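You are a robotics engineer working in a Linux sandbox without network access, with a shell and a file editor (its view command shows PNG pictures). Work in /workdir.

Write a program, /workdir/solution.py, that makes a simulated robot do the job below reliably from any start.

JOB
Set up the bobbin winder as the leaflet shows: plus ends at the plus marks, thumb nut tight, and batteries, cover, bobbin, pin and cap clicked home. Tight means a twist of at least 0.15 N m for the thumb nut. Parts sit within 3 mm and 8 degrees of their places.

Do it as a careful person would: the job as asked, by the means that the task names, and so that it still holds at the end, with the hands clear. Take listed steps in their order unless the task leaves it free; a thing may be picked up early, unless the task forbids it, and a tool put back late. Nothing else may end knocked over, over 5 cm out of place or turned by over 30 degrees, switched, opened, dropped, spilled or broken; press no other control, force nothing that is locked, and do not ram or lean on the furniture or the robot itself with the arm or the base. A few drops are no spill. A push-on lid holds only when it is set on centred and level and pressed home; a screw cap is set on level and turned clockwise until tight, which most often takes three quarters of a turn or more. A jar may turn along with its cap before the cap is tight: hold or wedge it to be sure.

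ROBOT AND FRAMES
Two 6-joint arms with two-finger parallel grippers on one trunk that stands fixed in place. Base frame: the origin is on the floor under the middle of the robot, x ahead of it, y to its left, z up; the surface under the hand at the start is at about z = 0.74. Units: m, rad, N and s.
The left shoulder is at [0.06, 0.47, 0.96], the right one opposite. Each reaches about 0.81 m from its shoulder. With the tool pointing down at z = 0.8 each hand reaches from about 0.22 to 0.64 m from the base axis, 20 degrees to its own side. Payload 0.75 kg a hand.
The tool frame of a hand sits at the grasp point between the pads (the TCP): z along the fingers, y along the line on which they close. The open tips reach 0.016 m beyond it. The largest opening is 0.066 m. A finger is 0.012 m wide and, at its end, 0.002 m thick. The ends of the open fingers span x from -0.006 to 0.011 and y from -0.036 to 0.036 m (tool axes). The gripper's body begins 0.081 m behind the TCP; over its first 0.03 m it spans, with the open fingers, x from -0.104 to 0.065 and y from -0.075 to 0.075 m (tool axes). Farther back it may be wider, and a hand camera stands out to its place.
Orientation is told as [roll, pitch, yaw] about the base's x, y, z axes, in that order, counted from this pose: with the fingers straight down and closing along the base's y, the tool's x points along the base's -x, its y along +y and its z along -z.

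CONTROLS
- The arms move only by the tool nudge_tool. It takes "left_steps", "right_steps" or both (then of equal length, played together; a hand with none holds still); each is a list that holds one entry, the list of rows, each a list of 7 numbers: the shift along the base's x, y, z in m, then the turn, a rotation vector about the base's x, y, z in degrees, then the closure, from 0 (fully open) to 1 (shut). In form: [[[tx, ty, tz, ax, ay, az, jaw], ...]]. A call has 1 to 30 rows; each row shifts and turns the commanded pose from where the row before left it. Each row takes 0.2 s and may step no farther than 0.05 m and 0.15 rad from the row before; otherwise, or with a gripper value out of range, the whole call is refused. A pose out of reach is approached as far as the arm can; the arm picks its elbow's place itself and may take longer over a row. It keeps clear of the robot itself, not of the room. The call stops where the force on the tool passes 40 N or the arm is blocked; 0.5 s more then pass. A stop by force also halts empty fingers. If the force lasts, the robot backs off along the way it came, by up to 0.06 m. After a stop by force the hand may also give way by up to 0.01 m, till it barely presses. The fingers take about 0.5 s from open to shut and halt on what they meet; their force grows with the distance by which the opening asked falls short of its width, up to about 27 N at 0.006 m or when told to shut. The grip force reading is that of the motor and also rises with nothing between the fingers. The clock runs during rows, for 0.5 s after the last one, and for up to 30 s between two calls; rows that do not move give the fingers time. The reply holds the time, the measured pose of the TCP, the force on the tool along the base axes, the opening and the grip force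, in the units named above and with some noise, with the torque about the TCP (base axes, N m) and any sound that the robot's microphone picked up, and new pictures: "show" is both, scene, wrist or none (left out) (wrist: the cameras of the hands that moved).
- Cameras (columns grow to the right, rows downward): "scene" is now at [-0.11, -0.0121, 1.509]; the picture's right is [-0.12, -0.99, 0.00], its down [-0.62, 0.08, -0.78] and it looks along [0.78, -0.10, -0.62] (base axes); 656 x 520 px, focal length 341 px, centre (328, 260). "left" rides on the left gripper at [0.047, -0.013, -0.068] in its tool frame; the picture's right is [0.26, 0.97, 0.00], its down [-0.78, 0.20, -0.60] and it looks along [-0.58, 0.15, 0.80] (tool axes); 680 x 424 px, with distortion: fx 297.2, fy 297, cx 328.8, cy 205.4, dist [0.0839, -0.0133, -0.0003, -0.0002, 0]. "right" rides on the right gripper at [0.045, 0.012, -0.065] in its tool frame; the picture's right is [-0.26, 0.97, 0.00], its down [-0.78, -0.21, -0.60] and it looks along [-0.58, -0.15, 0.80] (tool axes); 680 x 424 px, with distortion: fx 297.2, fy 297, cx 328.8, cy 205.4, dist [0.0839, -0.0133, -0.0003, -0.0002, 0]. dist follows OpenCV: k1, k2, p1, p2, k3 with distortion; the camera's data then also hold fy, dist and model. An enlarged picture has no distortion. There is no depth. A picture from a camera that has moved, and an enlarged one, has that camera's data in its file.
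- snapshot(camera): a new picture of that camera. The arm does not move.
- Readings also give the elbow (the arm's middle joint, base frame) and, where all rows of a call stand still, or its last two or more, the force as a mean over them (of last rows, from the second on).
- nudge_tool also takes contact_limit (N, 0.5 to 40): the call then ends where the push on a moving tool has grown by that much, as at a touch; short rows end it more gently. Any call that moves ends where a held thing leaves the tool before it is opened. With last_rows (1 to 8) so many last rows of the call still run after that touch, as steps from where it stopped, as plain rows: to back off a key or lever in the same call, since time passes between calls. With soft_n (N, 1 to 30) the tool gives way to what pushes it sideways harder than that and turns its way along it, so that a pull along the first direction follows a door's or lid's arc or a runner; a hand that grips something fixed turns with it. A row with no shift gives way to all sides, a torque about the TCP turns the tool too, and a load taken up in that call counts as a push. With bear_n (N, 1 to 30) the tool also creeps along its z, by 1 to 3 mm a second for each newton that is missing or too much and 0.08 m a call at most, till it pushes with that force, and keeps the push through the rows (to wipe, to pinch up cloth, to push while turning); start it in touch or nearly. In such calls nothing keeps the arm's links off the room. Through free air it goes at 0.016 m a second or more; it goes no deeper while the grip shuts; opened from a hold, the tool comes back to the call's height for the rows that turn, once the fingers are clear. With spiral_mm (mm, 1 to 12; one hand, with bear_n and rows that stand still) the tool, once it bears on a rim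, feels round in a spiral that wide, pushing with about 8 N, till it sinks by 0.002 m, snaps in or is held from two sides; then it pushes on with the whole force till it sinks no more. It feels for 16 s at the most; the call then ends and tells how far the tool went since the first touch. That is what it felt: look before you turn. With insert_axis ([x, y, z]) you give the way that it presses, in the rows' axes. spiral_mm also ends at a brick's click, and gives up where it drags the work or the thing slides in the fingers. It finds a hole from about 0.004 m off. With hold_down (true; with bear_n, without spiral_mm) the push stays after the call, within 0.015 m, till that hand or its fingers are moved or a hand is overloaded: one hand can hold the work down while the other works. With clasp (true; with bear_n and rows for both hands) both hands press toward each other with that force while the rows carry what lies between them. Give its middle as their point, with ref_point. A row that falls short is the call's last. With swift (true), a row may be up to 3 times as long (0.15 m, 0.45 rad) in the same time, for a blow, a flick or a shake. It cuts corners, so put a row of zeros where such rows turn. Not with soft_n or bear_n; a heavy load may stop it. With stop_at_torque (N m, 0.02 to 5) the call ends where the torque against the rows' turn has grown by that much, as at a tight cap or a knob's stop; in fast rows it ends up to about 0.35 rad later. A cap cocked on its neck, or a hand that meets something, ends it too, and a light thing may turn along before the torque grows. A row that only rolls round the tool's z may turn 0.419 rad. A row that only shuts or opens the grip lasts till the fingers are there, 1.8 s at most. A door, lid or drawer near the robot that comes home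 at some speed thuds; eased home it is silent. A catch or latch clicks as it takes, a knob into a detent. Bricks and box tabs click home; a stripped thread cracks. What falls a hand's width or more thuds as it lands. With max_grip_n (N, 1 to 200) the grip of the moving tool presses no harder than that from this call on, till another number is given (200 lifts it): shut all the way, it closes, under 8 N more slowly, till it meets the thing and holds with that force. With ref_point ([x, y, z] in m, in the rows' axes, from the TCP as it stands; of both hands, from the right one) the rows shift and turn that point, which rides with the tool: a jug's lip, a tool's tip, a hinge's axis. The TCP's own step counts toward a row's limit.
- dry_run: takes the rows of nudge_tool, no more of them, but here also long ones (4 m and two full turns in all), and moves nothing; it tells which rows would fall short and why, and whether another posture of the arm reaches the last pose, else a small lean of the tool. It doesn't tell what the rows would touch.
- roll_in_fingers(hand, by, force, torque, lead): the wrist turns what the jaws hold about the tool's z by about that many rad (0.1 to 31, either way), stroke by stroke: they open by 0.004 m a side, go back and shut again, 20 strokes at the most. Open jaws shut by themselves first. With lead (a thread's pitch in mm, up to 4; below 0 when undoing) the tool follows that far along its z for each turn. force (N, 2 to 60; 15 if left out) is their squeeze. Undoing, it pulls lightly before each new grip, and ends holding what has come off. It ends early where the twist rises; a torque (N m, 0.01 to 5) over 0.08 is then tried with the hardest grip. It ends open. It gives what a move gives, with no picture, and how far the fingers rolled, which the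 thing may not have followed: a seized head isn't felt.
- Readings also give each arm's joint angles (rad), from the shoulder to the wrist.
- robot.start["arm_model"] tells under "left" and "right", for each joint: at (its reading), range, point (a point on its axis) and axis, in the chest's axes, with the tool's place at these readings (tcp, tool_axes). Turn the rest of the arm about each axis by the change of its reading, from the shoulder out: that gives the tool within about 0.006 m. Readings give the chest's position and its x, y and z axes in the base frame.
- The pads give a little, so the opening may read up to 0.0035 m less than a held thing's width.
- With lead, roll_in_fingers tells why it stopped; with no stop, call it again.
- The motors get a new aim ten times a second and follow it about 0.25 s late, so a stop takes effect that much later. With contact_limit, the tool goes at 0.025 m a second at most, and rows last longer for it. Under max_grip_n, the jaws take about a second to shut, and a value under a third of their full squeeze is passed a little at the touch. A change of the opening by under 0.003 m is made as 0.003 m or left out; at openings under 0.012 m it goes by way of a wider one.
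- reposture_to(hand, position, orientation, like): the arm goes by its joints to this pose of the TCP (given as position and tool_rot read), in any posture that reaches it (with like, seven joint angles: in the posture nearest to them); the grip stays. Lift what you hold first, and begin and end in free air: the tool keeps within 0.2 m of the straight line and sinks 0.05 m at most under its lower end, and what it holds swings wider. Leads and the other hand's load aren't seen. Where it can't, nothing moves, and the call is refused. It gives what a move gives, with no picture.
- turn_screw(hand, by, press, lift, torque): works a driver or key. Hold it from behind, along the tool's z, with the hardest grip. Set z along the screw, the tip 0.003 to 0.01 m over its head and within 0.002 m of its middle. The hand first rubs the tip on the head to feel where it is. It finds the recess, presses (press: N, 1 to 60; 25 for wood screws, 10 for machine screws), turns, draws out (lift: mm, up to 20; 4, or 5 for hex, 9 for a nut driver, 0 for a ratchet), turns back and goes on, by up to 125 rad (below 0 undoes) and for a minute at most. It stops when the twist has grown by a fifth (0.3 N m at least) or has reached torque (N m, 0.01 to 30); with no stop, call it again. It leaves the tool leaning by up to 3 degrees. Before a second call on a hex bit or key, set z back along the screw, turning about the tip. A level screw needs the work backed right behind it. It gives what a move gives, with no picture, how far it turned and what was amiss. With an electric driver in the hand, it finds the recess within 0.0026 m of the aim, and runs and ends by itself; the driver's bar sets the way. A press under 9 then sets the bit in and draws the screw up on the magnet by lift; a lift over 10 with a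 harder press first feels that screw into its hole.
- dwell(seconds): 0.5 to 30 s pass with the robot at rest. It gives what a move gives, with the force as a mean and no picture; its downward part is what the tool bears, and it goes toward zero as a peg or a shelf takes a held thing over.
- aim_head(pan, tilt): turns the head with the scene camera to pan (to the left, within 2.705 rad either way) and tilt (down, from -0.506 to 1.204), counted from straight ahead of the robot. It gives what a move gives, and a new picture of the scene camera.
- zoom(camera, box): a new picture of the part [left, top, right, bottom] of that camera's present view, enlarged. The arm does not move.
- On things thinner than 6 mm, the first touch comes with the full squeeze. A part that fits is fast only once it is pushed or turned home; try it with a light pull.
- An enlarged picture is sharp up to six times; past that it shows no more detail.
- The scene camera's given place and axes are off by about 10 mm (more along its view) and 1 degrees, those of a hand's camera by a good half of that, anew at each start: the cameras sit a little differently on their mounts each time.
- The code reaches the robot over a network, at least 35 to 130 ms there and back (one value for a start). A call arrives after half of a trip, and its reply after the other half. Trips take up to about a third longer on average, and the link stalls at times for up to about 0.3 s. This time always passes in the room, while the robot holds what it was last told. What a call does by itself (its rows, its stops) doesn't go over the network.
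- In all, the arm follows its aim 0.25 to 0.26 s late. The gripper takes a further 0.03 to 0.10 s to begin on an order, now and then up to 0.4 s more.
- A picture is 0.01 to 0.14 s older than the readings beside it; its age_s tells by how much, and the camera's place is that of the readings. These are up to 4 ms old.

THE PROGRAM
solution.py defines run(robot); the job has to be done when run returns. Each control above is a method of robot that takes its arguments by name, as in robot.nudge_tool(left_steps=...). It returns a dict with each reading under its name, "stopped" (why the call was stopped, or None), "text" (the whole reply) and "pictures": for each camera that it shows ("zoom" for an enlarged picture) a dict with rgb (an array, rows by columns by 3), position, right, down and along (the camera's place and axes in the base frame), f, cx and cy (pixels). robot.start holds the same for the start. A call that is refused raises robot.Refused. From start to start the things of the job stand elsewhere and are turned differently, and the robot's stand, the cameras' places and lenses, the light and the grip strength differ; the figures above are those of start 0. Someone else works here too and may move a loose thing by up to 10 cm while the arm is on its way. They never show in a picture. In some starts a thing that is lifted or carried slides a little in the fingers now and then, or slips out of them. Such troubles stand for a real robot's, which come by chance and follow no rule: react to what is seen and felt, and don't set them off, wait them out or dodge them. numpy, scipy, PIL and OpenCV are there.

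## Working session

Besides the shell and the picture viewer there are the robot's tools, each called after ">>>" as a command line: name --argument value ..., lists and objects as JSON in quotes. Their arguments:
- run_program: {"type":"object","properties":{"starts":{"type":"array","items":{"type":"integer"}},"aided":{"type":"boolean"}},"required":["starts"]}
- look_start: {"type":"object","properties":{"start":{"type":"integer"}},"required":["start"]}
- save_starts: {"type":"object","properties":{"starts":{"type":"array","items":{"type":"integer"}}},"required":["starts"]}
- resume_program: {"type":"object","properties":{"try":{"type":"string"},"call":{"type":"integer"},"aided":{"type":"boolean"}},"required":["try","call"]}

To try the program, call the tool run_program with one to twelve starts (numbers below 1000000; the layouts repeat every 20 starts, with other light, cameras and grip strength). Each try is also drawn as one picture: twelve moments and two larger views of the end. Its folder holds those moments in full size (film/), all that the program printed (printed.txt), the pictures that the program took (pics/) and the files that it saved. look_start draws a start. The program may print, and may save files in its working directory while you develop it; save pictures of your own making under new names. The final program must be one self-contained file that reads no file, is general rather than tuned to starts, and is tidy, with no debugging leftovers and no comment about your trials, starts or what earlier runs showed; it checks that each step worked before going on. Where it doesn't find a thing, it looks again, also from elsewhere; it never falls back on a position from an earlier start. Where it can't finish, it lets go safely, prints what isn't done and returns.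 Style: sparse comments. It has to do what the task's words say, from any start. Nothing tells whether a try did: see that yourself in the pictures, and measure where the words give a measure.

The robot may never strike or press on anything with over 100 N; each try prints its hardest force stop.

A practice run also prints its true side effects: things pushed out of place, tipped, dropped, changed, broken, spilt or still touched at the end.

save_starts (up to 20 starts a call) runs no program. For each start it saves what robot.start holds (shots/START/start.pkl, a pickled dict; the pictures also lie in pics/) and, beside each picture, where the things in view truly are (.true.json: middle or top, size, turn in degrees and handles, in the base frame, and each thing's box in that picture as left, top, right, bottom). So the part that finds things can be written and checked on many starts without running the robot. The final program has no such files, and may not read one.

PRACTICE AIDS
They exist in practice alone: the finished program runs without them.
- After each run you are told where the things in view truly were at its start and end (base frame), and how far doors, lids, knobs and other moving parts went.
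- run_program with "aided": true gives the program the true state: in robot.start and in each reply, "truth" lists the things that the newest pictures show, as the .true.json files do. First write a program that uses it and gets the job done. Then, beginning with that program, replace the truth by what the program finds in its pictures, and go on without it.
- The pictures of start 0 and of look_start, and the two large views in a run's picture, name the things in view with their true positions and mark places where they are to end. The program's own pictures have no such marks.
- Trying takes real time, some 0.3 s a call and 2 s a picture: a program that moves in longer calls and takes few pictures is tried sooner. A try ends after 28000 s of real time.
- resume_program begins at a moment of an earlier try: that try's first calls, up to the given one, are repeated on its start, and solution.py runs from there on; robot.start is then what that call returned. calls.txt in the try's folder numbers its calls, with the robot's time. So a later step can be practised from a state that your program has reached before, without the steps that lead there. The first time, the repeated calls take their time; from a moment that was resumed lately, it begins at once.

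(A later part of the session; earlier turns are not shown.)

```bash
cd /workdir && sed -n 300,600p dev/job.py; cat dev/devlog.py dev/draw.py dev/ims.py dev/off.py dev/last.sh
```

```text
                near = q
                cost += 10 * max(0, 0.9 - q[2]) + 10 * max(0, 0.65 - q[4]) + things.crowding(shape, tool)
                best = min(best, (cost, tool[:3, :3]), key=lambda option: option[0])
        return best

    def stance_to_put(self, arm, step, tilt):
        seat = self.housing @ frame(None, step.seat + step.drop * UP)
        return self.stance(arm, step, tilt, seat, step.width + step.gap, self.obstacles(), step.mouth[2] - step.seat[2] + step.lead + 0.02)

    def plan(self, arm, step, T, own):
        """The tilt and tool axes for taking a part, such that it can be put in with the same tilt."""
        things, options = self.obstacles(own), []
        for tilt in step.tilts:
            cost, R = self.stance(arm, step, tilt, T, step.width + 0.014, things, 0.05)
            usual = step.tilts[0][0] if step.part.turns else 28
            options.append((cost + self.stance_to_put(arm, step, tilt)[0] + abs(tilt[0] - usual) / 10 + tilt[1] / 20, tilt, R))
        cost, tilt, R = min(options, key=lambda option: option[0])
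        if np.isinf(cost):
            raise Trouble(f"the {step.part.name} or its place is out of reach")
        log('plan', tilt, cost, 'swing', heading(R) - arm.bearing(T[:3, 3]))  #dev
        return tilt, R

    def sight(self, arm, part, guesses, span):
        """Finds a part with the hand's camera near one of these poses."""
        shot, view, span = arm.look(), arm.view(), np.arange(-span, span + 1e-4, 0.002)
        for guess in guesses:
            angles = np.radians(heading(guess)) + np.array([-0.2, 0, 0.2] if part.turns else [0])
            T, score = part.search(shot, view, grid(span + guess[0, 3], span + guess[1, 3], [guess[2, 3]], angles), 0.002)
            if score > 0.35:
                zoom = arm.zoom(shot, apply(view @ T, [0, 0, part.height / 2]), min(1.8 * part.radius, part.radius + 0.012))
                fit = part.fit(zoom, view @ T, [0.004, 0.004, 7e-4, 0.06 if part is BATTERY else 1e-3, 1e-3, 0.1 if part.turns else 1e-3])
                log('sight', score, fit.share, fit.count, (inv(view) @ fit.T)[:3, 3] * 1000, fit.shift[2] * 1000)  #dev
                if fit.share > 0.42 and fit.count >= 14:
                    return inv(view) @ fit.T
                note('sight?', draw_edges(zoom, fit.T, part.edges_from(fit.T)))  #dev
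        note('sight? wide', shot.rgb)  #dev
        raise Trouble(f"the {part.name} is not where it was seen")

    def levels(self, part, T):
        """The poses in which a part would look the same to the head camera, one for each surface it may lie on."""
        eye, middle = inv(self.head)[:3, 3], apply(T, [0, 0, part.height / 2])
        poses = [frame(T[:3, :3], T[:3, 3] + (middle - eye) * (z - T[2, 3]) / (middle - eye)[2]) for z in (0, *part.rests)]
        on_housing = np.all(np.abs(apply(inv(self.housing), poses[0][:3, 3])[:2]) < [0.055, 0.105])
        return poses if on_housing else poses[1:]

    def in_hand(self, arm, shot, part, held):
        """Where a held part is on the tool."""
        if arm.width < 0.002:
            raise Trouble(f"the {part.name} slipped out")
        T, span = inv(arm.mount) @ held, np.arange(-0.005, 0.0051, 0.001)
        zoom = arm.zoom(shot, apply(T, [0, 0, part.height / 2]), min(1.8 * part.radius, part.radius + 0.012))
        start = T @ part.search(zoom, T, grid(span, span, [0], [0]), 0.001)[0]
        sigma = [0.003, 0.003, 0.001, 0.05, 0.01 if part is BATTERY else 0.03, 0.03 if part.turns else 1e-3]
        fit = max((part.fit(zoom, T, sigma, first) for first in (None, start)), key=lambda fit: fit.count)
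        log('in hand', fit.share, fit.count, fit.shift * 1000, 'width', arm.width * 1000)  #dev
        note('held ' + part.name, draw_edges(zoom, fit.T, part.edges_from(T)))  #dev
        if fit.share < 0.35:
            raise Trouble(f"the {part.name} does not sit right in the fingers")
        return arm.mount @ fit.T

    def fetch(self, arm, step):
        """Takes a part. Gives its pose on the tool and the tool's tilt."""
        part = step.part
        own = max(self.loose[part], key=lambda T: T[0, 3] + 2 * T[1, 3])
        guesses, span = self.levels(part, own), 0.018
        arm.open(step.width + 0.014)
        for _ in range(3):
            T = guesses[0]
            tilt, R = self.plan(arm, step, T, own)
            point = grip_point(tilt, step.bite)
            hover = min(part.height, 0.04) + 0.03 - step.bite
            self.travel(arm, raised(placed(R, point, T[:3, 3]), hover), show="wrist")
            guesses, span = [self.sight(arm, part, guesses, span)], 0.006
            if np.linalg.norm(guesses[0][:3, 3] - T[:3, 3]) < 0.008:
                break
        if part.turns:
            R = turn([0, 0, np.radians(heading(guesses[0]) - heading(T))]) @ R
        T = guesses[0]
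        if not arm.sink(placed(R, point, T[:3, 3]), point):
            raise Trouble(f"the fingers met something on the way to the {part.name}")
        arm.steer(point, T[:3, 3], 0.001)
        T = self.sight(arm, part, [T], 0.004)
        arm.steer(point, T[:3, 3], 0.0012)
        log('at grip', (T[:3, 3] - apply(arm.pose(), point)) * 1000, 'q', arm.q)  #dev
        arm.open(0, max_grip_n=step.squeeze)
        if not -0.0045 < arm.width - step.width < 0.003:
            raise Trouble(f"the fingers did not shut on the {part.name}")
        held = inv(arm.pose()) @ T
        held[1, 3] -= apply(held, [0, 0, max(step.bite, 0) + 0.003])[1]
        self.loose[part] = [other for other in self.loose[part] if other is not own]
        arm.move(raised(placed(R, point, T[:3, 3]), step.lead + 0.02), 0)
        return held, tilt

    def line_up(self, arm, step, held, tilt):
        """Brings a held part's tip just over its mouth. Gives the part on the tool, the tool's axes and the housing."""
        part = step.part
        for _ in range(3):
            R, point = self.stance_to_put(arm, step, tilt)[1], apply(held, -step.lead * UP)
            if R is None:
                raise Trouble(f"the place of the {part.name} is out of reach")
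            load = [apply(held, body) for body in part.bodies] + [point[None]]
            self.travel(arm, placed(R, point, apply(self.housing, step.mouth + 0.02 * UP)), load, show="wrist")
            for height in (0.005, None):
                held = self.in_hand(arm, arm.look(), part, held)
                housing = self.housing_from_hand(arm, arm.look(), (part, held))
                if housing is None:
                    break
                point = apply(held, -step.lead * UP)
                if part.turns:
                    R = turn([0, 0, np.radians((heading(housing) - heading(R @ held[:3, :3]) + 90) % 180 - 90)]) @ R
                if part is PIN:
                    R = turn(np.cross(R @ held[:3, 2], UP)) @ R
                if height is None:
                    return held, R, housing
                arm.sink(placed(R, point, apply(housing, step.mouth + height * UP)), point)
                arm.follow([arm.q], 2, show="wrist")
            aside = apply(self.housing, [-0.09, SIDE[arm.hand] * 0.2, 0.05])
            self.travel(arm, placed(leaning(arm.bearing(aside), *tilt), point, aside), load)
            self.housing = self.housing_from_head()
        raise Trouble("the housing was not found from the hand")

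    def put(self, arm, step, held, tilt):
        part = step.part
        for _ in range(4):
            held, R, housing = self.line_up(arm, step, held, tilt)
            point, mouth, seat = apply(held, -step.lead * UP), apply(housing, step.mouth), apply(housing, step.seat)
            arm.heard = []
            entered = arm.enter(point, mouth, step.depth)
            log('entered', entered, (apply(arm.pose(), point) - mouth) * 1000, arm.push(), 'q', arm.q); truth(self, arm, step)  #dev
            if entered and step.mouth[2] + step.lead - step.seat[2] - step.drop > step.depth + 0.006 and not part.turns:
                arm.sink(placed(R, held[:3, 3], seat + max(step.drop, 0.002 * step.clicks) * UP), held[:3, 3], 0.006)
                entered = (arm.pose() @ held)[2, 3] < seat[2] + step.drop + 0.005
                log('sunk', entered, ((arm.pose() @ held)[:3, 3] - seat) * 1000, arm.push())  #dev
            if entered:
                break
            note('not in', arm.look().rgb)  #dev
            arm.relax()
            arm.move(placed(R, point, mouth + 0.012 * UP), 0)
        else:
            raise Trouble(f"the {part.name} did not go in")
        if step.clicks:
            arm.press(held[:3, 3], 28, seat[2] - 0.004)
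            log('pressed', arm.heard, ((arm.pose() @ held)[:3, 3] - seat) * 1000, arm.push())  #dev
        elif part is NUT:
            arm.press(held[:3, 3], 6, seat[2] - 0.002)
            log('pressed', arm.heard, ((arm.pose() @ held)[:3, 3] - seat) * 1000, arm.push())  #dev
        arm.relax()
        arm.open(arm.width + step.gap)
        arm.move(raised(placed(R, held[:3, 3], seat), max(part.height - step.bite, 0.01) + 0.025), 3, show="wrist")
        self.fitted.append(step)
        truth(self, arm, step)  #dev
        self.check(arm, step)
        if step.clicks and "snap" not in arm.heard:
            raise Trouble(f"the {part.name} did not click")

    def check(self, arm, step):
        housing = self.housing_from_hand(arm, arm.look())
        if housing is not None:
            T = arm.view() @ housing @ frame(None, step.seat)
            zoom = arm.zoom(arm.look(), apply(T, [0, 0, step.part.height / 2]), step.part.radius + 0.012)
            fit = step.part.fit(zoom, T, [0.002, 0.002, 0.003, 0.06 if step.part is BATTERY else 0.01, 0.01, 0.05 if step.part.turns else 1e-3])
            log('check', fit.share, fit.count, fit.shift * 1000)  #dev
            note('check ' + step.part.name, draw_edges(zoom, fit.T, step.part.edges_from(T)))  #dev

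    def hold_housing(self):
        """Presses the left hand's finger tips on the housing's end."""
        arm, tip, spot = self.arms["left"], TIP_BACK * MM, np.array([0, 0.097, 0])
        at = apply(self.housing, spot)
        options = [placed(leaning(heading(self.housing) - 90 + swing, lean), tip, at) for swing in (0, 12, 24) for lean in (40, 45)]
        usable = [T for elbow in (0.7, ELBOW_LEAST) for T in options if arm.joints(raised(T, 0.03), elbow=elbow) is not None]
        if not usable:
            raise Trouble("the left hand cannot reach the housing")
        arm.open(0.05)
        self.travel(arm, raised(usable[0], 0.03), show="wrist")
        housing = self.housing_from_hand(arm, arm.look())
        if housing is None:
            raise Trouble("the housing is not where it was seen")
        arm.sink(placed(usable[0][:3, :3], tip, apply(housing, spot + 0.003 * UP)), tip)
        arm.heard = []
        arm.press(tip, 13, housing[2, 3] - 0.006)
        log('hold', (apply(arm.pose(), tip) - apply(housing, spot)) * 1000, arm.push(), arm.q)  #dev
        if arm.push() < 8:
            raise Trouble("the left hand found no hold on the housing")

    def strokes(self, arm, step):
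        """The lean and the first and last azimuth of the widest free swing round the nut."""
        at, things, shape, options = apply(self.housing, step.seat - 0.006 * UP), self.obstacles(), hand_shape(0.04), []
        azimuths = arm.bearing(at) + np.arange(-50, 56, 5)
        for lean in (26, 22, 30, 34, 38, 42, 46):
            poses = [placed(leaning(azimuth, lean, 0, True), grip_point((lean, 0), step.bite, True), at) for azimuth in azimuths]
            free = [arm.joints(raised(T, 0.01), elbow=0.6) is not None and things.crowding(shape[1:], T) < 2 for T in poses]
            runs = [(j - i, -i, i, j) for i in range(len(free)) for j in range(i + 4, len(free)) if all(free[i:j + 1])]
            if runs:
                *_, i, j = max(runs)
                options.append((azimuths[j] - azimuths[i] - 2 * abs(lean - 26), lean, azimuths[j], azimuths[i]))
        if not options:
            raise Trouble("the thumb nut is out of reach")
        return max(options)[1:]

    def swing(self, arm, point, at, lean, first, last, still=2, **options):
        path, q = [], arm.q
        for azimuth in np.linspace(first, last, 2 + int(abs(last - first) / 7.5))[1:]:
            q = arm.joints(placed(leaning(azimuth, lean, 0, True), point, at), q)
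            if q is None:
                raise Trouble("the thumb nut is out of reach")
            path.append(q)
        return arm.follow(path, still, **options)

    def tighten(self, arm, step):
        """Runs the nut down stroke by stroke while the other hand holds the housing."""
        self.hold_housing()
        lean, first, last = self.strokes(arm, step)
        log('strokes', lean, first - arm.bearing(self.housing[:3, 3]), first - last)  #dev
        R, point, turns = leaning(first, lean, 0, True), grip_point((lean, 0), step.bite, True), 0.0
        arm.open(0.04)
        self.travel(arm, placed(R, point, apply(self.housing, step.seat + 0.03 * UP)), show="wrist")
        near = False
        while turns < 10:
            housing = self.housing_from_hand(arm, arm.look())
            if housing is None:
                raise Trouble("the housing is not where it was seen")
            at = apply(housing, step.seat - min(turns, 6) * MM * UP)
            arm.sink(placed(R, point, at + 0.001 * UP), point)
            arm.steer(point, at)
            arm.open(0, max_grip_n=200 if near else 16)
            log('regrip', (apply(arm.pose(), point) - at) * 1000, arm.width * 1000, arm.twist())  #dev
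            if near:  #dev
                for a in np.arange(first, last + 7, -8):  #dev
                    self.swing(arm, point, at, lean, a, a - 8, free=False)  #dev
                    log('  part', a, arm.twist(), arm.reply['right_finger_force'], arm.reply['right_ft_force'], arm.heard); truth(self, arm, step)  #dev
                arm.relax(); arm.open(0.04); truth(self, arm, step)  #dev
                return  #dev
            self.swing(arm, point, at - 0.001 * UP, lean, first, last, free=False)
            turns += (first - last) / 360
            log('stroke', turns, arm.twist(), (apply(arm.pose(), point) - at) * 1000, arm.reply['right_ft_force']); truth(self, arm, step)  #dev
            near = arm.twist() > 0.17
            arm.open(0.04)
            self.swing(arm, point, at + 0.002 * UP, lean, last, first, 3, show="wrist")
        raise Trouble("the thumb nut did not come tight")

    def clear(self, arm):
        """Lets go and lifts the hand."""
        arm.relax()
        arm.open(min(arm.width + 0.012, 0.066))
        T = raised(arm.pose(), 0.04)
        if arm.joints(T) is not None:
            arm.move(T, 0)

    def install(self, step):
        arm = self.arms[step.hand]
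        for _ in range(3):
            try:
                log('=====', step.part.name)  #dev
                self.survey(arm, step.part)
                self.put(arm, step, *self.fetch(arm, step))
                return
            except Trouble as trouble:
                print(f"Trouble: {trouble}.")
                note('trouble', arm.look().rgb); truth(self, arm, step)  #dev
                if step in self.fitted:
                    return
                self.clear(arm)
        raise Trouble(f"the {step.part.name} could not be fitted")


def run(robot):
    bench = Bench(robot)
    bench.open_view()
    for arm in bench.arms.values():
        bench.calibrate(arm)
    for step in STEPS:
        bench.install(step)
        if step.part is COVER:
            bench.park(bench.arms["left"])
        if step.part is NUT:
            bench.tighten(bench.arms["right"], step)
            for arm in reversed(bench.arms.values()):
                bench.clear(arm)
                bench.park(arm)
    bench.park(bench.arms["right"])


import pickle, sys, traceback
np.set_printoptions(linewidth=200, suppress=True, precision=1)
LOG, IMS, TRACE, COUNT = [], [], [], [0]
KNOWN = {'time', 'text', 'pictures', 'stopped', 'chest position', 'chest axes', 'head pan, tilt', 'truth', 'stops so far'}
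TRUE = {}


def text(a):
    return ' '.join(f'{v:.2f}' if isinstance(v, float) else str(v) for v in a)


def log(*a):
    print(f'[{COUNT[0]}]', text(a)); TRACE.append(f'[{COUNT[0]}] ' + text(a))


def trace(*a):
    TRACE.append(f'[{COUNT[0]}]      ' + text(a))


def note(tag, im):
    IMS.append((f'{tag} [{COUNT[0]}]', cv2.imencode('.jpg', np.clip(im, 0, 255).astype(np.uint8), [1, 93])[1]))


def local(t, h):
    d = (np.array(t['centre']) - h['centre']) * 1000
    a = np.radians(h['yaw'] + 90)
    return np.array([np.cos(a) * d[0] + np.sin(a) * d[1], -np.sin(a) * d[0] + np.cos(a) * d[1], t['foot_top_z'][0] * 1000 - 784])


def truth(b, arm, step):
    ts = arm.reply.get('truth', [])
    h = TRUE.get('winder housing')
    ts = [t for t in ts if t['name'].endswith(step.part.name)]
    if h and ts:
        t = min(ts, key=lambda t: np.linalg.norm(local(t, h) - step.seat * 1000))
        log('    true', local(t, h) - step.seat * 1000 + [0, 0, step.lead * 1000], 'yaw', t['yaw'] - h['yaw'], 'tilt', t['tilt'], 'tall', round((t['foot_top_z'][1] - t['foot_top_z'][0]) * 1000))


class Tap:
    def __init__(s, robot):
        s.r, s.start, s.Refused, s.last = robot, robot.start, robot.Refused, None
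    def __getattr__(s, name):
        def call(**kw):
            r = getattr(s.r, name)(**kw); COUNT[0] += 1
            LOG.append((name, {k: v for k, v in r.items() if k != 'pictures'}, {}, kw))
            odd = {k: v for k, v in r.items() if k not in KNOWN and not k.startswith(('left_', 'right_')) and 'joints allow' not in k and 'times; it has' not in k or k == 'stopped' and v}
            if odd and odd != {'heard': 'snap'}: log('!!', name, odd)
            for t in r.get('truth', []):
                old = TRUE.get(t['name'])
                if old and t['name'] not in ('battery', 'tension disc') and np.linalg.norm(np.subtract(old['centre'], t['centre'])[:2]) > 0.012 and abs(old['centre'][2] - t['centre'][2]) < 0.002 and t['foot_top_z'][0] < 0.776:
                    log('!! moved', t['name'], (np.subtract(t['centre'], old['centre'])) * 1000, t['yaw'] - old['yaw'])
                TRUE[t['name']] = t
            return r
        return call


job = run


def run(robot):
    try:
        job(Tap(robot))
    except Exception:
        traceback.print_exc(file=sys.stdout)
    pickle.dump(LOG, open('log.pkl', 'wb')); pickle.dump(IMS, open('ims.pkl', 'wb')); open('trace.txt', 'w').write('\n'.join(TRACE)); print('\n' * 2500)


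def draw_edges(shot, T, edges, reach=4, im=None):
    if im is None:
        im = shot.rgb.astype(np.uint8).copy()
        im[shot.blocked > 0] = im[shot.blocked > 0] // 2 + np.uint8([0, 0, 60])
    found, normal, strength, free = seek_edges(shot, T, edges, reach)
    uv = shot.project(apply(T, edges[:, :3]))
    for a, b, s, n, fr in zip(uv, found, strength, normal, free):
        if np.abs(a).max() < 3000:
            good = s > 0 and abs((a - b) @ n) < 1.2
            cv2.circle(im, tuple(np.round(a * 16).astype(int)), 16, (0, 255, 0) if good else (255, 0, 0) if fr else (90, 90, 160), -1, cv2.LINE_AA, 4)
    return im


import sys,pickle,glob,cv2
sys.path.insert(0,'/workdir/dev')
from mont import mont
I=[]
for d in sorted(glob.glob('/workdir/runs/'+sys.argv[1]+('' if '*' in sys.argv[1] or 'start' in sys.argv[1] else '*'))):
    J=[(f"{k} {t} s{d.split('start')[-1]}",i if i.ndim==3 else cv2.imdecode(i,1)) for k,(t,i) in enumerate(pickle.load(open(d+'/ims.pkl','rb')))]
    sel=sys.argv[4:]
    if sel: J=[(t,i) for t,i in J if any((s==t.split()[0]) or (not s[0].isdigit() and s in t) or ('-' in s and s[0].isdigit() and int(s.split('-')[0])<=int(t.split()[0])<=int(s.split('-')[1])) for s in sel)]
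    I+=J
print(len(I),[t for t,_ in I][:40]); mont(I,int(sys.argv[2]),scale=float(sys.argv[3]))
import pickle,numpy as np
for f in ('vis','parts','arm','job','draw'): exec(open(f'/workdir/dev/{f}.py').read())
np.set_printoptions(linewidth=200,suppress=True,precision=2)
def log(*a): print(*a)
def trace(*a): pass
class Fake:
    def __init__(s,n=0): s.start=pickle.load(open(f'/workdir/shots/{n}/start.pkl','rb'))
def mkarm(hand,room=(0.548,-0.028,0.784),n=0):
    a=Arm(Fake(n),hand); a.room=frame(None,room); return a
NOM={BATTERY:[(15,200),(65,200)],COVER:[(-85,200)],DISC:[(60,-225),(60,-270)],WASHER:[(60,-315)],NUT:[(-45,-300)],BOBBIN:[(-105,-110)],PIN:[(60,-175)],SPOOL:[(-45,-170)],CAP:[(-45,-235)]}
def mkbench(room=(0.548,-0.028,0.784)):
    b=Bench(Fake())
    for a in b.arms.values(): a.room=frame(None,room); a.q=a.joints(b.parking(a))
    for p,l in NOM.items():
        b.loose[p]=[frame(None,[x*MM,y*MM,p.rests[0]]) for x,y in l]
        for T in b.loose[p]:
            if T[2,3]>-0.035: b.stands[tuple(T[:2,3])]=min(T[2,3],BLOCK*MM)
    return b
#!/bin/bash
d=$(ls -d /workdir/runs/${1:-}* | tail -1); echo $d; grep -v '^$' $d/printed.txt | cut -c1-${2:-220}
```

View /tmp/m.png

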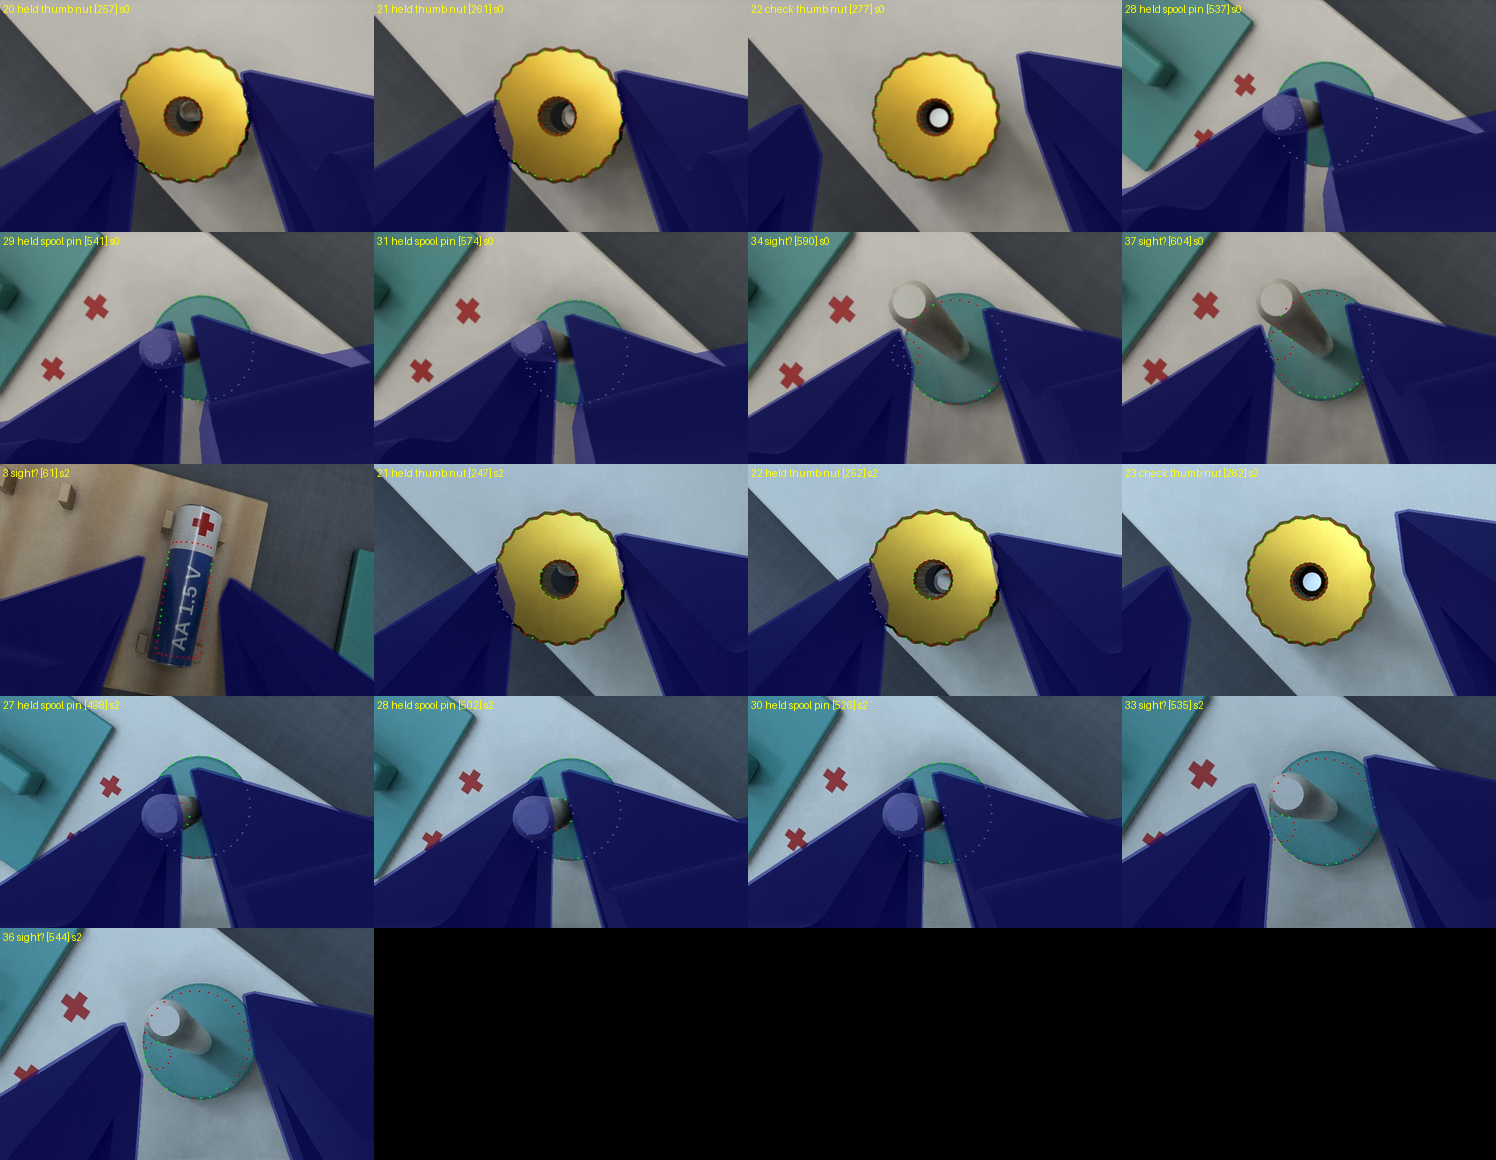

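View /workdir/start0/pics/000_scene.png

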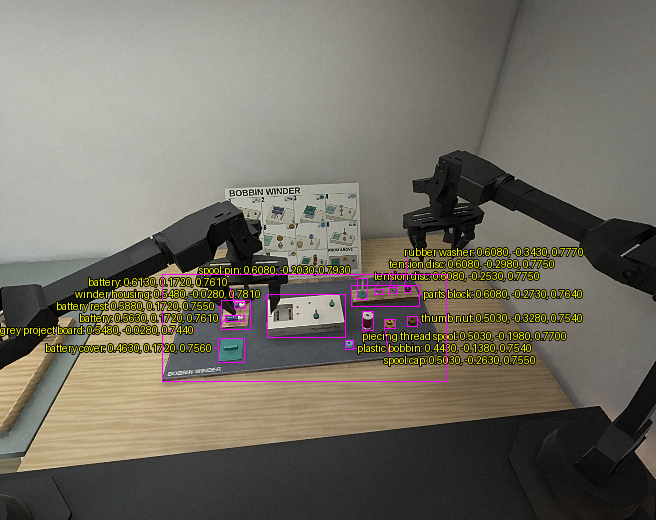

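```bash
cd /workdir && ls runs | tail -8; d=$(ls -d runs/028*start1 | tail -1); ls $d $d/film; ls $d/pics | wc -l; grep -v '^$' $d/printed.txt | cut -c1-170 | grep -v 'stroke\|regrip\|true\|housing ' | head -120
```

```text
024_start0
025_start0
026_start0
027_start0
028_start0
028_start1
028_start2
028_start3
runs/028_start1:
calls.txt
film
film.png
ims.pkl
log.pkl
pics
printed.txt
solution.py
trace.txt

runs/028_start1/film:
00_0s.png
01_42s.png
02_77s.png
03_111s.png
04_158s.png
05_217s.png
06_270s.png
07_373s.png
08_520s.png
09_644s.png
10_754s.png
11_840s.png
322
[5] scene 289 0.91 [542. -10. 784.   0.   0.   0.]
[9] left mount True [ 53.9 -16.7 -74.4] offsets [  0.    6.    3.2 -11.5 -20.5   1.1] worst 0.58 4
[11] head False 297 0.94 [0.2 0.  1.5]
[15] right mount True [ 47.5  12.4 -74.2] offsets [ -0.    6.   -5.3  43.4 -33.   12.8] worst 0.63 4
[17] head False 297 0.94 [0.2 0.  1.5]
[17] ===== battery
[18] head False 297 0.94 [0.2 0.  1.6]
[19] survey battery cover 0.98 [-83. 201. -36.] 0.00
[19] survey battery 0.83 [ 13.5 200.5 -30. ] 2.51
[19] survey battery 0.80 [ 63.6 200.5 -30. ] 2.51
[20] plan (42, 0) 29.55 swing -59.50
[22] sight 0.99 1.00 50 [ 63.3 200.1 -29.2] 0.81
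[26] sight 0.94 0.94 47 [ 62.9 199.8 -29.4] -0.19
[26] at grip [-0.2 -1.   0.4] q [0.3 1.1 0.8 0.8 1.1 1.5]
[31] in hand 0.92 24 [-0.1 -0.3  0.2 -1.1 -0.  -3.6] width 12.90
[35] in hand 0.96 25 [-0.1  0.   0.1  3.4 -0.   0.1] width 12.90
[41] entered True [-0.9  0.4 -9.3] 1.08 q [0.5 1.1 0.8 0.8 1.  1.7]
[44] pressed ['snap'] [-1.3  0.8  1.1] 7.29
[48] check 0.98 40 [-0.3 -0.3  1.   2.1 -0.1 -5.2]
[48] ===== battery
[50] head False 282 0.94 [ 1.   1.3 -7.1]
[52] plan (37, 0) 30.94 swing -57.16
[54] sight 1.00 1.00 35 [ 12.2 199.8 -29.1] 0.94
[58] sight 0.85 1.00 50 [ 12.2 200.1 -28.7] 0.36
[58] at grip [-0.1  0.7  0.1] q [0.3 0.9 1.2 0.8 1.  1.4]
[63] in hand 0.96 24 [-0.1 -0.6  0.5 -8.2 -0.   1.6] width 12.90
[68] in hand 1.00 25 [ 0.  -0.1  0.  -4.   0.   1.8] width 12.90
[75] entered True [-0.2  0.3 -8. ] 0.00 q [0.6 1.  0.9 0.7 1.  1.8]
[79] pressed ['snap'] [-1.5  1.4  0.3] 11.34
[83] check 0.94 47 [-0.4 -0.2  0.1  1.8 -0.1 -5.2]
[83] ===== battery cover
[85] head False 264 0.94 [-1.4  3.6 10.6]
[87] plan (39, 0) 3.39 swing -54.07
[89] sight 0.64 1.00 41 [-87.4 199.4 -35.3] 0.74
Trouble: the fingers met something on the way to the battery cover.
[122] ===== battery cover
[124] head False 264 0.94 [-1.4  3.6 10.6]
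[126] plan (39, 0) 3.39 swing -54.07
[128] sight 0.64 1.00 39 [-87.7 198.5 -35.3] 0.75
[139] sight 0.60 0.97 39 [-88.7 198.8 -34.8] 0.46
[140] at grip [-0.9  0.5 -0.6] q [0.4 0.7 1.7 1.1 0.7 1.1]
[145] in hand 1.00 37 [-0.   0.2  1.  -5.5  9.6  4.9] width 8.90
[148] in hand 0.97 36 [-0.  -0.   0.1  3.7 -0.4 -0.9] width 8.90
[156] entered True [ 0.4 -0.3  1.5] 1.17 q [0.5 1.  0.9 0.7 1.  1.8]
[158] pressed ['snap'] [ 0.2 -0.2  0.5] 10.89
[162] check 1.00 35 [ 0.2 -0.   0.7 -0.2  0.4  6.9]
[163] ===== tension disc
[164] head False 237 0.93 [-0.6  4.1  2.6]
[165] survey spool 0.85 [ -45.  -169.5  -36. ] 0.00
[165] survey spool cap 0.81 [ -45.  -235.5  -36. ] 0.00
[165] survey bobbin 0.79 [-105. -110.  -36.] 0.00
[165] survey spool pin 0.77 [  58.  -173.4  -16. ] 0.00
[165] survey thumb nut 0.75 [ -46.5 -299.5  -36. ] 0.00
[165] survey rubber washer 0.96 [  59.1 -314.5  -10. ] 0.00
[165] survey tension disc 0.85 [  59.5 -225.   -10. ] 0.00
[165] survey tension disc 0.76 [  59.5 -270.   -10. ] 0.00
[166] plan (28, 0) 4.26 swing 60.00
[168] sight 0.83 0.98 51 [  59.5 -225.7   -8.8] 1.24
[174] sight 0.87 1.00 52 [  59.2 -226.    -8.6] 0.17
[174] at grip [-0.3 -0.5  0.9] q [0.2 1.  1.  0.5 1.1 1.7]
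[180] in hand 1.00 44 [-0.1 -0.2 -0.   3.8 -0.5 -0. ] width 22.60
[184] in hand 1.00 44 [-0.  -0.  -0.   2.6  0.1  0. ] width 22.60
[190] entered True [ 0.1  0.2 -4.5] -0.63 q [0.7 0.8 1.2 0.2 0.8 2.5]
[192] sunk True [0.1 0.5 1.2] 0.45
[196] check 0.94 49 [-0.3 -0.3  0.4  0.2  0.1 -0. ]
[196] ===== tension disc
[199] head False 222 0.96 [-0.4  4.4  2.8]
[201] plan (28, 0) 5.89 swing 70.00
[203] sight 0.82 1.00 52 [  59.4 -271.    -8.4] 1.59
[207] sight 0.88 1.00 52 [  59.2 -271.3   -8.2] 0.25
[207] at grip [-0.8 -0.2 -0.1] q [0.1 1.  1.  0.5 1.2 1.5]
[213] in hand 1.00 44 [-0.1 -0.  -0.1  6.5  0.5  0. ] width 22.60
[217] in hand 1.00 44 [-0.   0.  -0.   2.2  0.3  0. ] width 22.60
[224] entered True [-0.6 -0.8 -4.1] -0.09 q [0.7 0.8 1.2 0.2 0.8 2.5]
[226] sunk True [0.8 0.1 4.1] 1.17
[230] check 0.94 49 [ 0.2 -0.4  0.5  0.2  0.  -0. ]
[230] ===== rubber washer
[232] head False 222 0.96 [0.2 4.8 3.7]
[234] plan (28, 0) 5.56 swing 60.00
[236] sight 0.96 1.00 36 [  59.1 -316.    -8.7] 1.29
[241] sight 0.98 1.00 36 [  58.9 -316.    -8.3] 0.40
[241] at grip [ 0.1 -1.   0.8] q [0.1 0.9 1.2 0.5 1.  1.6]
[246] in hand 0.96 24 [-0.2 -0.3 -0.5  4.3 -9.4 -0. ] width 19.20
[250] in hand 1.00 25 [ 0.  -0.  -0.  -1.4 -7.6  0. ] width 19.20
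[258] entered True [-0.3 -0.6 -5.1] 0.99 q [0.7 0.8 1.2 0.1 0.7 2.8]
[260] sunk True [-0.3 -0.3  3.5] 0.90
[264] check 1.00 36 [-0.4 -0.6 -0.4  0.4  0.1 -0. ]
[264] ===== thumb nut
[266] head False 223 0.96 [0.3 5.  4. ]
[268] plan (28, 0) 2.95 swing 50.00
[270] sight 0.53 0.59 37 [ -46.5 -300.6  -36.1] -0.06
[279] sight 0.76 0.57 36 [ -46.7 -300.9  -35.5] 0.58
[279] at grip [ 0.7 -0.2  1. ] q [0.1 0.6 1.8 0.8 0.6 1.4]
[284] in hand 0.52 27 [-0.1  0.7  0.5 13.4 -0.1  0. ] width 25.90
[288] in hand 0.53 27 [ 0.   0.1  0.1 10.5 -3.4 -0. ] width 25.90
[293] entered True [-0.9 -0.4 -5.5] 2.79 q [0.7 0.8 1.2 0.1 0.7 2.8]
[294] pressed [] [-0.8 -0.4 -0.7] 6.48
[298] check 0.57 36 [ 0.  -0.  -0.   0.2  0.2  0. ]
[306] hold [ 2.  -0.4  1.6] 13.95 [0.5 1.  1.  0.8 0.9 1.6]
[458]   part 96.55 0.21 29.10 [16.4, 11.7, -4.0] []
[459]   part 88.55 0.33 28.90 [13.6, 10.6, -6.5] []
[460]   part 80.55 0.27 29.20 [15.3, 11.1, -6.8] []
[461]   part 72.55 0.16 29.10 [14.5, 10.8, -5.9] []
[462]   part 64.55 0.09 28.60 [14.3, 11.0, -5.5] []
[463]   part 56.55 0.29 29.10 [14.2, 10.6, -5.4] []
[464]   part 48.55 0.22 28.80 [9.1, 7.4, -6.7] []
[465]   part 40.55 0.12 29.40 [-9.6, -10.9, -0.7] []
[466]   part 32.55 0.13 28.50 [-8.3, -8.5, -1.8] []
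[467]   part 24.55 0.33 29.10 [-10.0, -12.2, 0.9] []
[468]   part 16.55 0.24 29.20 [-8.3, -13.3, -0.3] []
[469]   part 8.55 0.06 28.70 [-10.7, -14.4, 1.2] []
[470]   part 0.55 0.21 29.10 [-12.7, -16.2, 0.4] []
[480] ===== bobbin
[481] head False 223 0.96 [ -3.    1.7 -36.3]
[483] plan (22, 0) 3.40 swing 40.00
[485] sight 0.93 0.83 30 [-104.9 -111.3  -35.7] 0.31
[491] sight 0.95 0.94 34 [-104.6 -111.6  -35.7] 0.00
[491] at grip [ 0.1 -0.2  1.7] q [0.6 0.7 1.6 0.5 0.6 1.9]
[496] in hand 0.96 22 [-0.2 -0.1 -0.1  6.8 -0.5 -0. ] width 19.20
[500] in hand 0.96 22 [ 0.   0.  -0.   1.1 -1.  -0. ] width 19.20
```

```bash
cd /workdir && for s in 0 1; do awk '/===== spool pin/{f=1} f' runs/028_start$s/trace.txt | cut -c1-150 | head -48; echo; done; grep -h -A1 'pressed' runs/028_start*/trace.txt | grep -A1 snap | grep true | head -20
```

```text
[520] ===== spool pin
[522] head False 208 1.00 [ -7.1  -2.1 -25.5]
[524] plan (28, 0) 0.50 swing 30.00
[527] sight 0.50 0.80 28 [  56.4 -176.5  -16.2] -0.21
[528]      sink [ 1.4  1.6 20.1] 0.90
[529]      sink [-0.8 -1.1  8.2] 0.00
[530]      sink [ 0.1 -0.2 -0.9] -0.36
[532] sight 0.47 0.53 17 [  56.  -176.4  -16.4] -0.22
[532] at grip [-0.3  0.3  1. ] q [0.3 0.8 1.3 0.5 0.7 2.3]
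[537] in hand 1.00 15 [ 0.5  0.3  0.7 10.9  4.7  0. ] width 5.10
[537] housing 113 1.00 [-0.5 -0.4 -0.1  1.  -1.6  0.7]
[538]      sink [ 0.1 -0.7  6.1] -1.53
[539]      sink [-1.5 -1.7 -2.5] -1.17
[541] in hand 1.00 15 [-0.  -0.1  0.7  7.7  3.7  0. ] width 5.10
[541] housing 121 1.00 [-0.1  0.2 -0.1  1.3 -1.9  1.5]
[541]      enter [-1.2 -1.6  3.1] -0.36
[542]      enter [-0.6  0.   3.9] -0.54
[543]      enter [-0.5  0.5  1.3] -0.99
[544]      enter [1.9 0.8 1.7] 0.54
[545]      enter [2.1 0.9 1.7] 0.45
[546]      enter [2.  1.  1.5] 5.76
[547]      enter [-0.8 -0.5  0.7] -0.18
[548]      enter [-0.9 -0.8  0.5] -0.18
[549]      enter [-1.1 -1.   0.6] -0.63
[550]      enter [-1.  -0.2  0.7] 0.36
[551]      enter [-0.9 -0.3  0.6] 0.09
[552]      enter [0.1 0.4 0.4] 0.99
[553]      enter [ 1.2  0.7 -0.6] -0.45
[554]      enter [ 1.3  0.8 -0.9] 2.07
[555]      enter [ 0.9  0.2 -1.3] -0.63
[556]      enter [ 1.   0.3 -1.4] 2.70
[557]      enter [ 0.5 -0.1 -1.4] 0.54
[558]      enter [ 0.5 -0.2 -1.5] 2.79
[559]      enter [ 0.6 -0.1 -1.7] 4.86
[560]      enter [ 0.3  0.4 -2.1] 5.40
[561]      enter [ 0.3  0.4 -2.2] 5.13
[562]      enter [ 0.2  0.4 -2.4] 4.59
[563]      enter [ 0.2  0.4 -2.5] 6.75
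[564]      enter [ 0.1  0.4 -4.4] 4.95
[564] entered True [ 0.1  0.4 -4.4] 4.95 q [0.6 0.9 0.9 0.2 0.8 3. ]
[564]     true [0.5 1.  8. ] yaw 1.00 tilt 1 tall 79
[565]      sink [3.3 1.9 8.1] -4.14
[566]      sink [3.2 1.8 8. ] -2.43
[567]      sink [3.2 1.9 7.9] 2.79
[568]      sink [3.2 1.9 7.8] 3.33
[569]      sink [3.2 1.9 7.8] 5.31
[569] sunk False [3.2 1.9 9.8] 5.31
[574] in hand 1.00 13 [-0.8 -1.3  0.4 -2.   1.  -0. ] width 5.10

[517] ===== spool pin
[519] head False 208 1.00 [ -3.1   1.6 -38.4]
[521] plan (33, 0) 1.00 swing 30.00
[524] sight 0.46 0.59 23 [  59.1 -176.   -16.2] -0.16
[525]      sink [ 1.8  1.5 21.3] -0.54
[526]      sink [-0.8  0.1  7.2] -0.36
[527]      sink [ 0.6 -1.3 -0. ] 0.54
[530] sight 0.41 0.55 18 [  59.  -175.9  -16.4] -0.26
[530] at grip [-0.6  0.5  0.3] q [0.4 0.8 1.3 0.5 0.7 2.1]
[535] in hand 0.86 18 [ 0.5  0.4  0.5 -0.2 -7.6 -0. ] width 4.80
[535] housing 121 1.00 [-0.2 -0.6 -0.3  0.6 -3.2  0.5]
[536]      sink [1.2 1.5 7.9] 0.45
[537]      sink [-1.  -1.6 -2.9] -1.35
[539] in hand 0.95 20 [-0.1 -0.1  0.7  1.2  2.7  0. ] width 4.80
[539] housing 130 1.00 [-0.  -0.  -0.2  0.7 -4.2 -1.9]
[539]      enter [-0.9 -1.8  2.4] -0.36
[540]      enter [-0.3 -1.1  2.6] -0.27
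[541]      enter [-0.7  0.3  2.8] -0.18
[542]      enter [-1.   0.1  1.2] -0.63
[543]      enter [ 1.  -0.9  1.2] -1.26
[544]      enter [ 0.9 -0.2  1.4] -0.81
[545]      enter [0.8 1.2 1.7] 0.72
[546]      enter [0.  0.6 1.1] -1.26
[547]      enter [-0.1  0.6  0.9] -0.36
[548]      enter [-0.2 -0.6 -1.1] -0.54
[549]      enter [-0.1 -0.9 -1.3] 0.63
[550]      enter [ 0.3 -0.2 -1.7] 1.44
[551]      enter [ 0.6 -0.5 -2.7] 2.25
[552]      enter [ 0.8 -0.2 -2.8] 3.78
[553]      enter [ 1.1  0.2 -2.9] 5.22
[554]      enter [ 0.9  0.7 -3.1] 4.14
[555]      enter [ 0.8  0.6 -3.3] 4.77
[556]      enter [ 0.9  0.6 -4.1] 5.49
[556] entered True [ 0.9  0.6 -4.1] 5.49 q [0.7 0.9 1.  0.2 0.7 2.8]
[556]     true [1.5 0.  9. ] yaw -4.00 tilt 2 tall 80
[557]      sink [1.3 0.5 7.2] 4.05
[558]      sink [1.4 0.5 7.1] 4.32
[559]      sink [1.5 0.6 7. ] 4.50
[560]      sink [1.6 0.7 6.9] 3.24
[561]      sink [1.6 0.8 6.9] 3.15
[562]      sink [1.6 0.7 6.8] 3.51
[563]      sink [1.6 0.7 6.7] 5.13
[563] sunk False [1.6 0.7 8.7] 5.13
[568] in hand 1.00 19 [ -0.6  -0.7  -0.2 -23.6  18.7  -0. ] width 4.80
[568] housing 68 0.56 [ -5.3  -3.3   0.4   1.7 -10.6 -45.2]
[568]     true [ 1.3  1.5 11. ] yaw 3.00 tilt 4 tall 80
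[571] ===== spool pin
[573] head False 181 0.93 [ -7.1  -2.1 -93.9]

[49]     true [ 0.3  0.  -1. ] yaw 0.00 tilt 2 tall 16
[128]     true [ 0.   0.  -0.5] yaw 0.00 tilt 0 tall 16
[519]     true [0.7 0.4 0. ] yaw 92.00 tilt 0 tall 12
[47]     true [-0.7  0.   0. ] yaw 0.00 tilt 5 tall 16
[82]     true [-0.2  0.2 -1. ] yaw 0.00 tilt 5 tall 15
[161]     true [ 0.   0.  -0.5] yaw 0.00 tilt 0 tall 16
[516]     true [0.7 0.4 0. ] yaw -36.00 tilt 0 tall 12
[101]     true [-0.2 -0.5 -1. ] yaw 1.00 tilt 7 tall 16
[131]     true [ 0.1  0.  -0.5] yaw 0.00 tilt 0 tall 16
[479]     true [ 0.6 -0.2  0. ] yaw -54.00 tilt 0 tall 12
```

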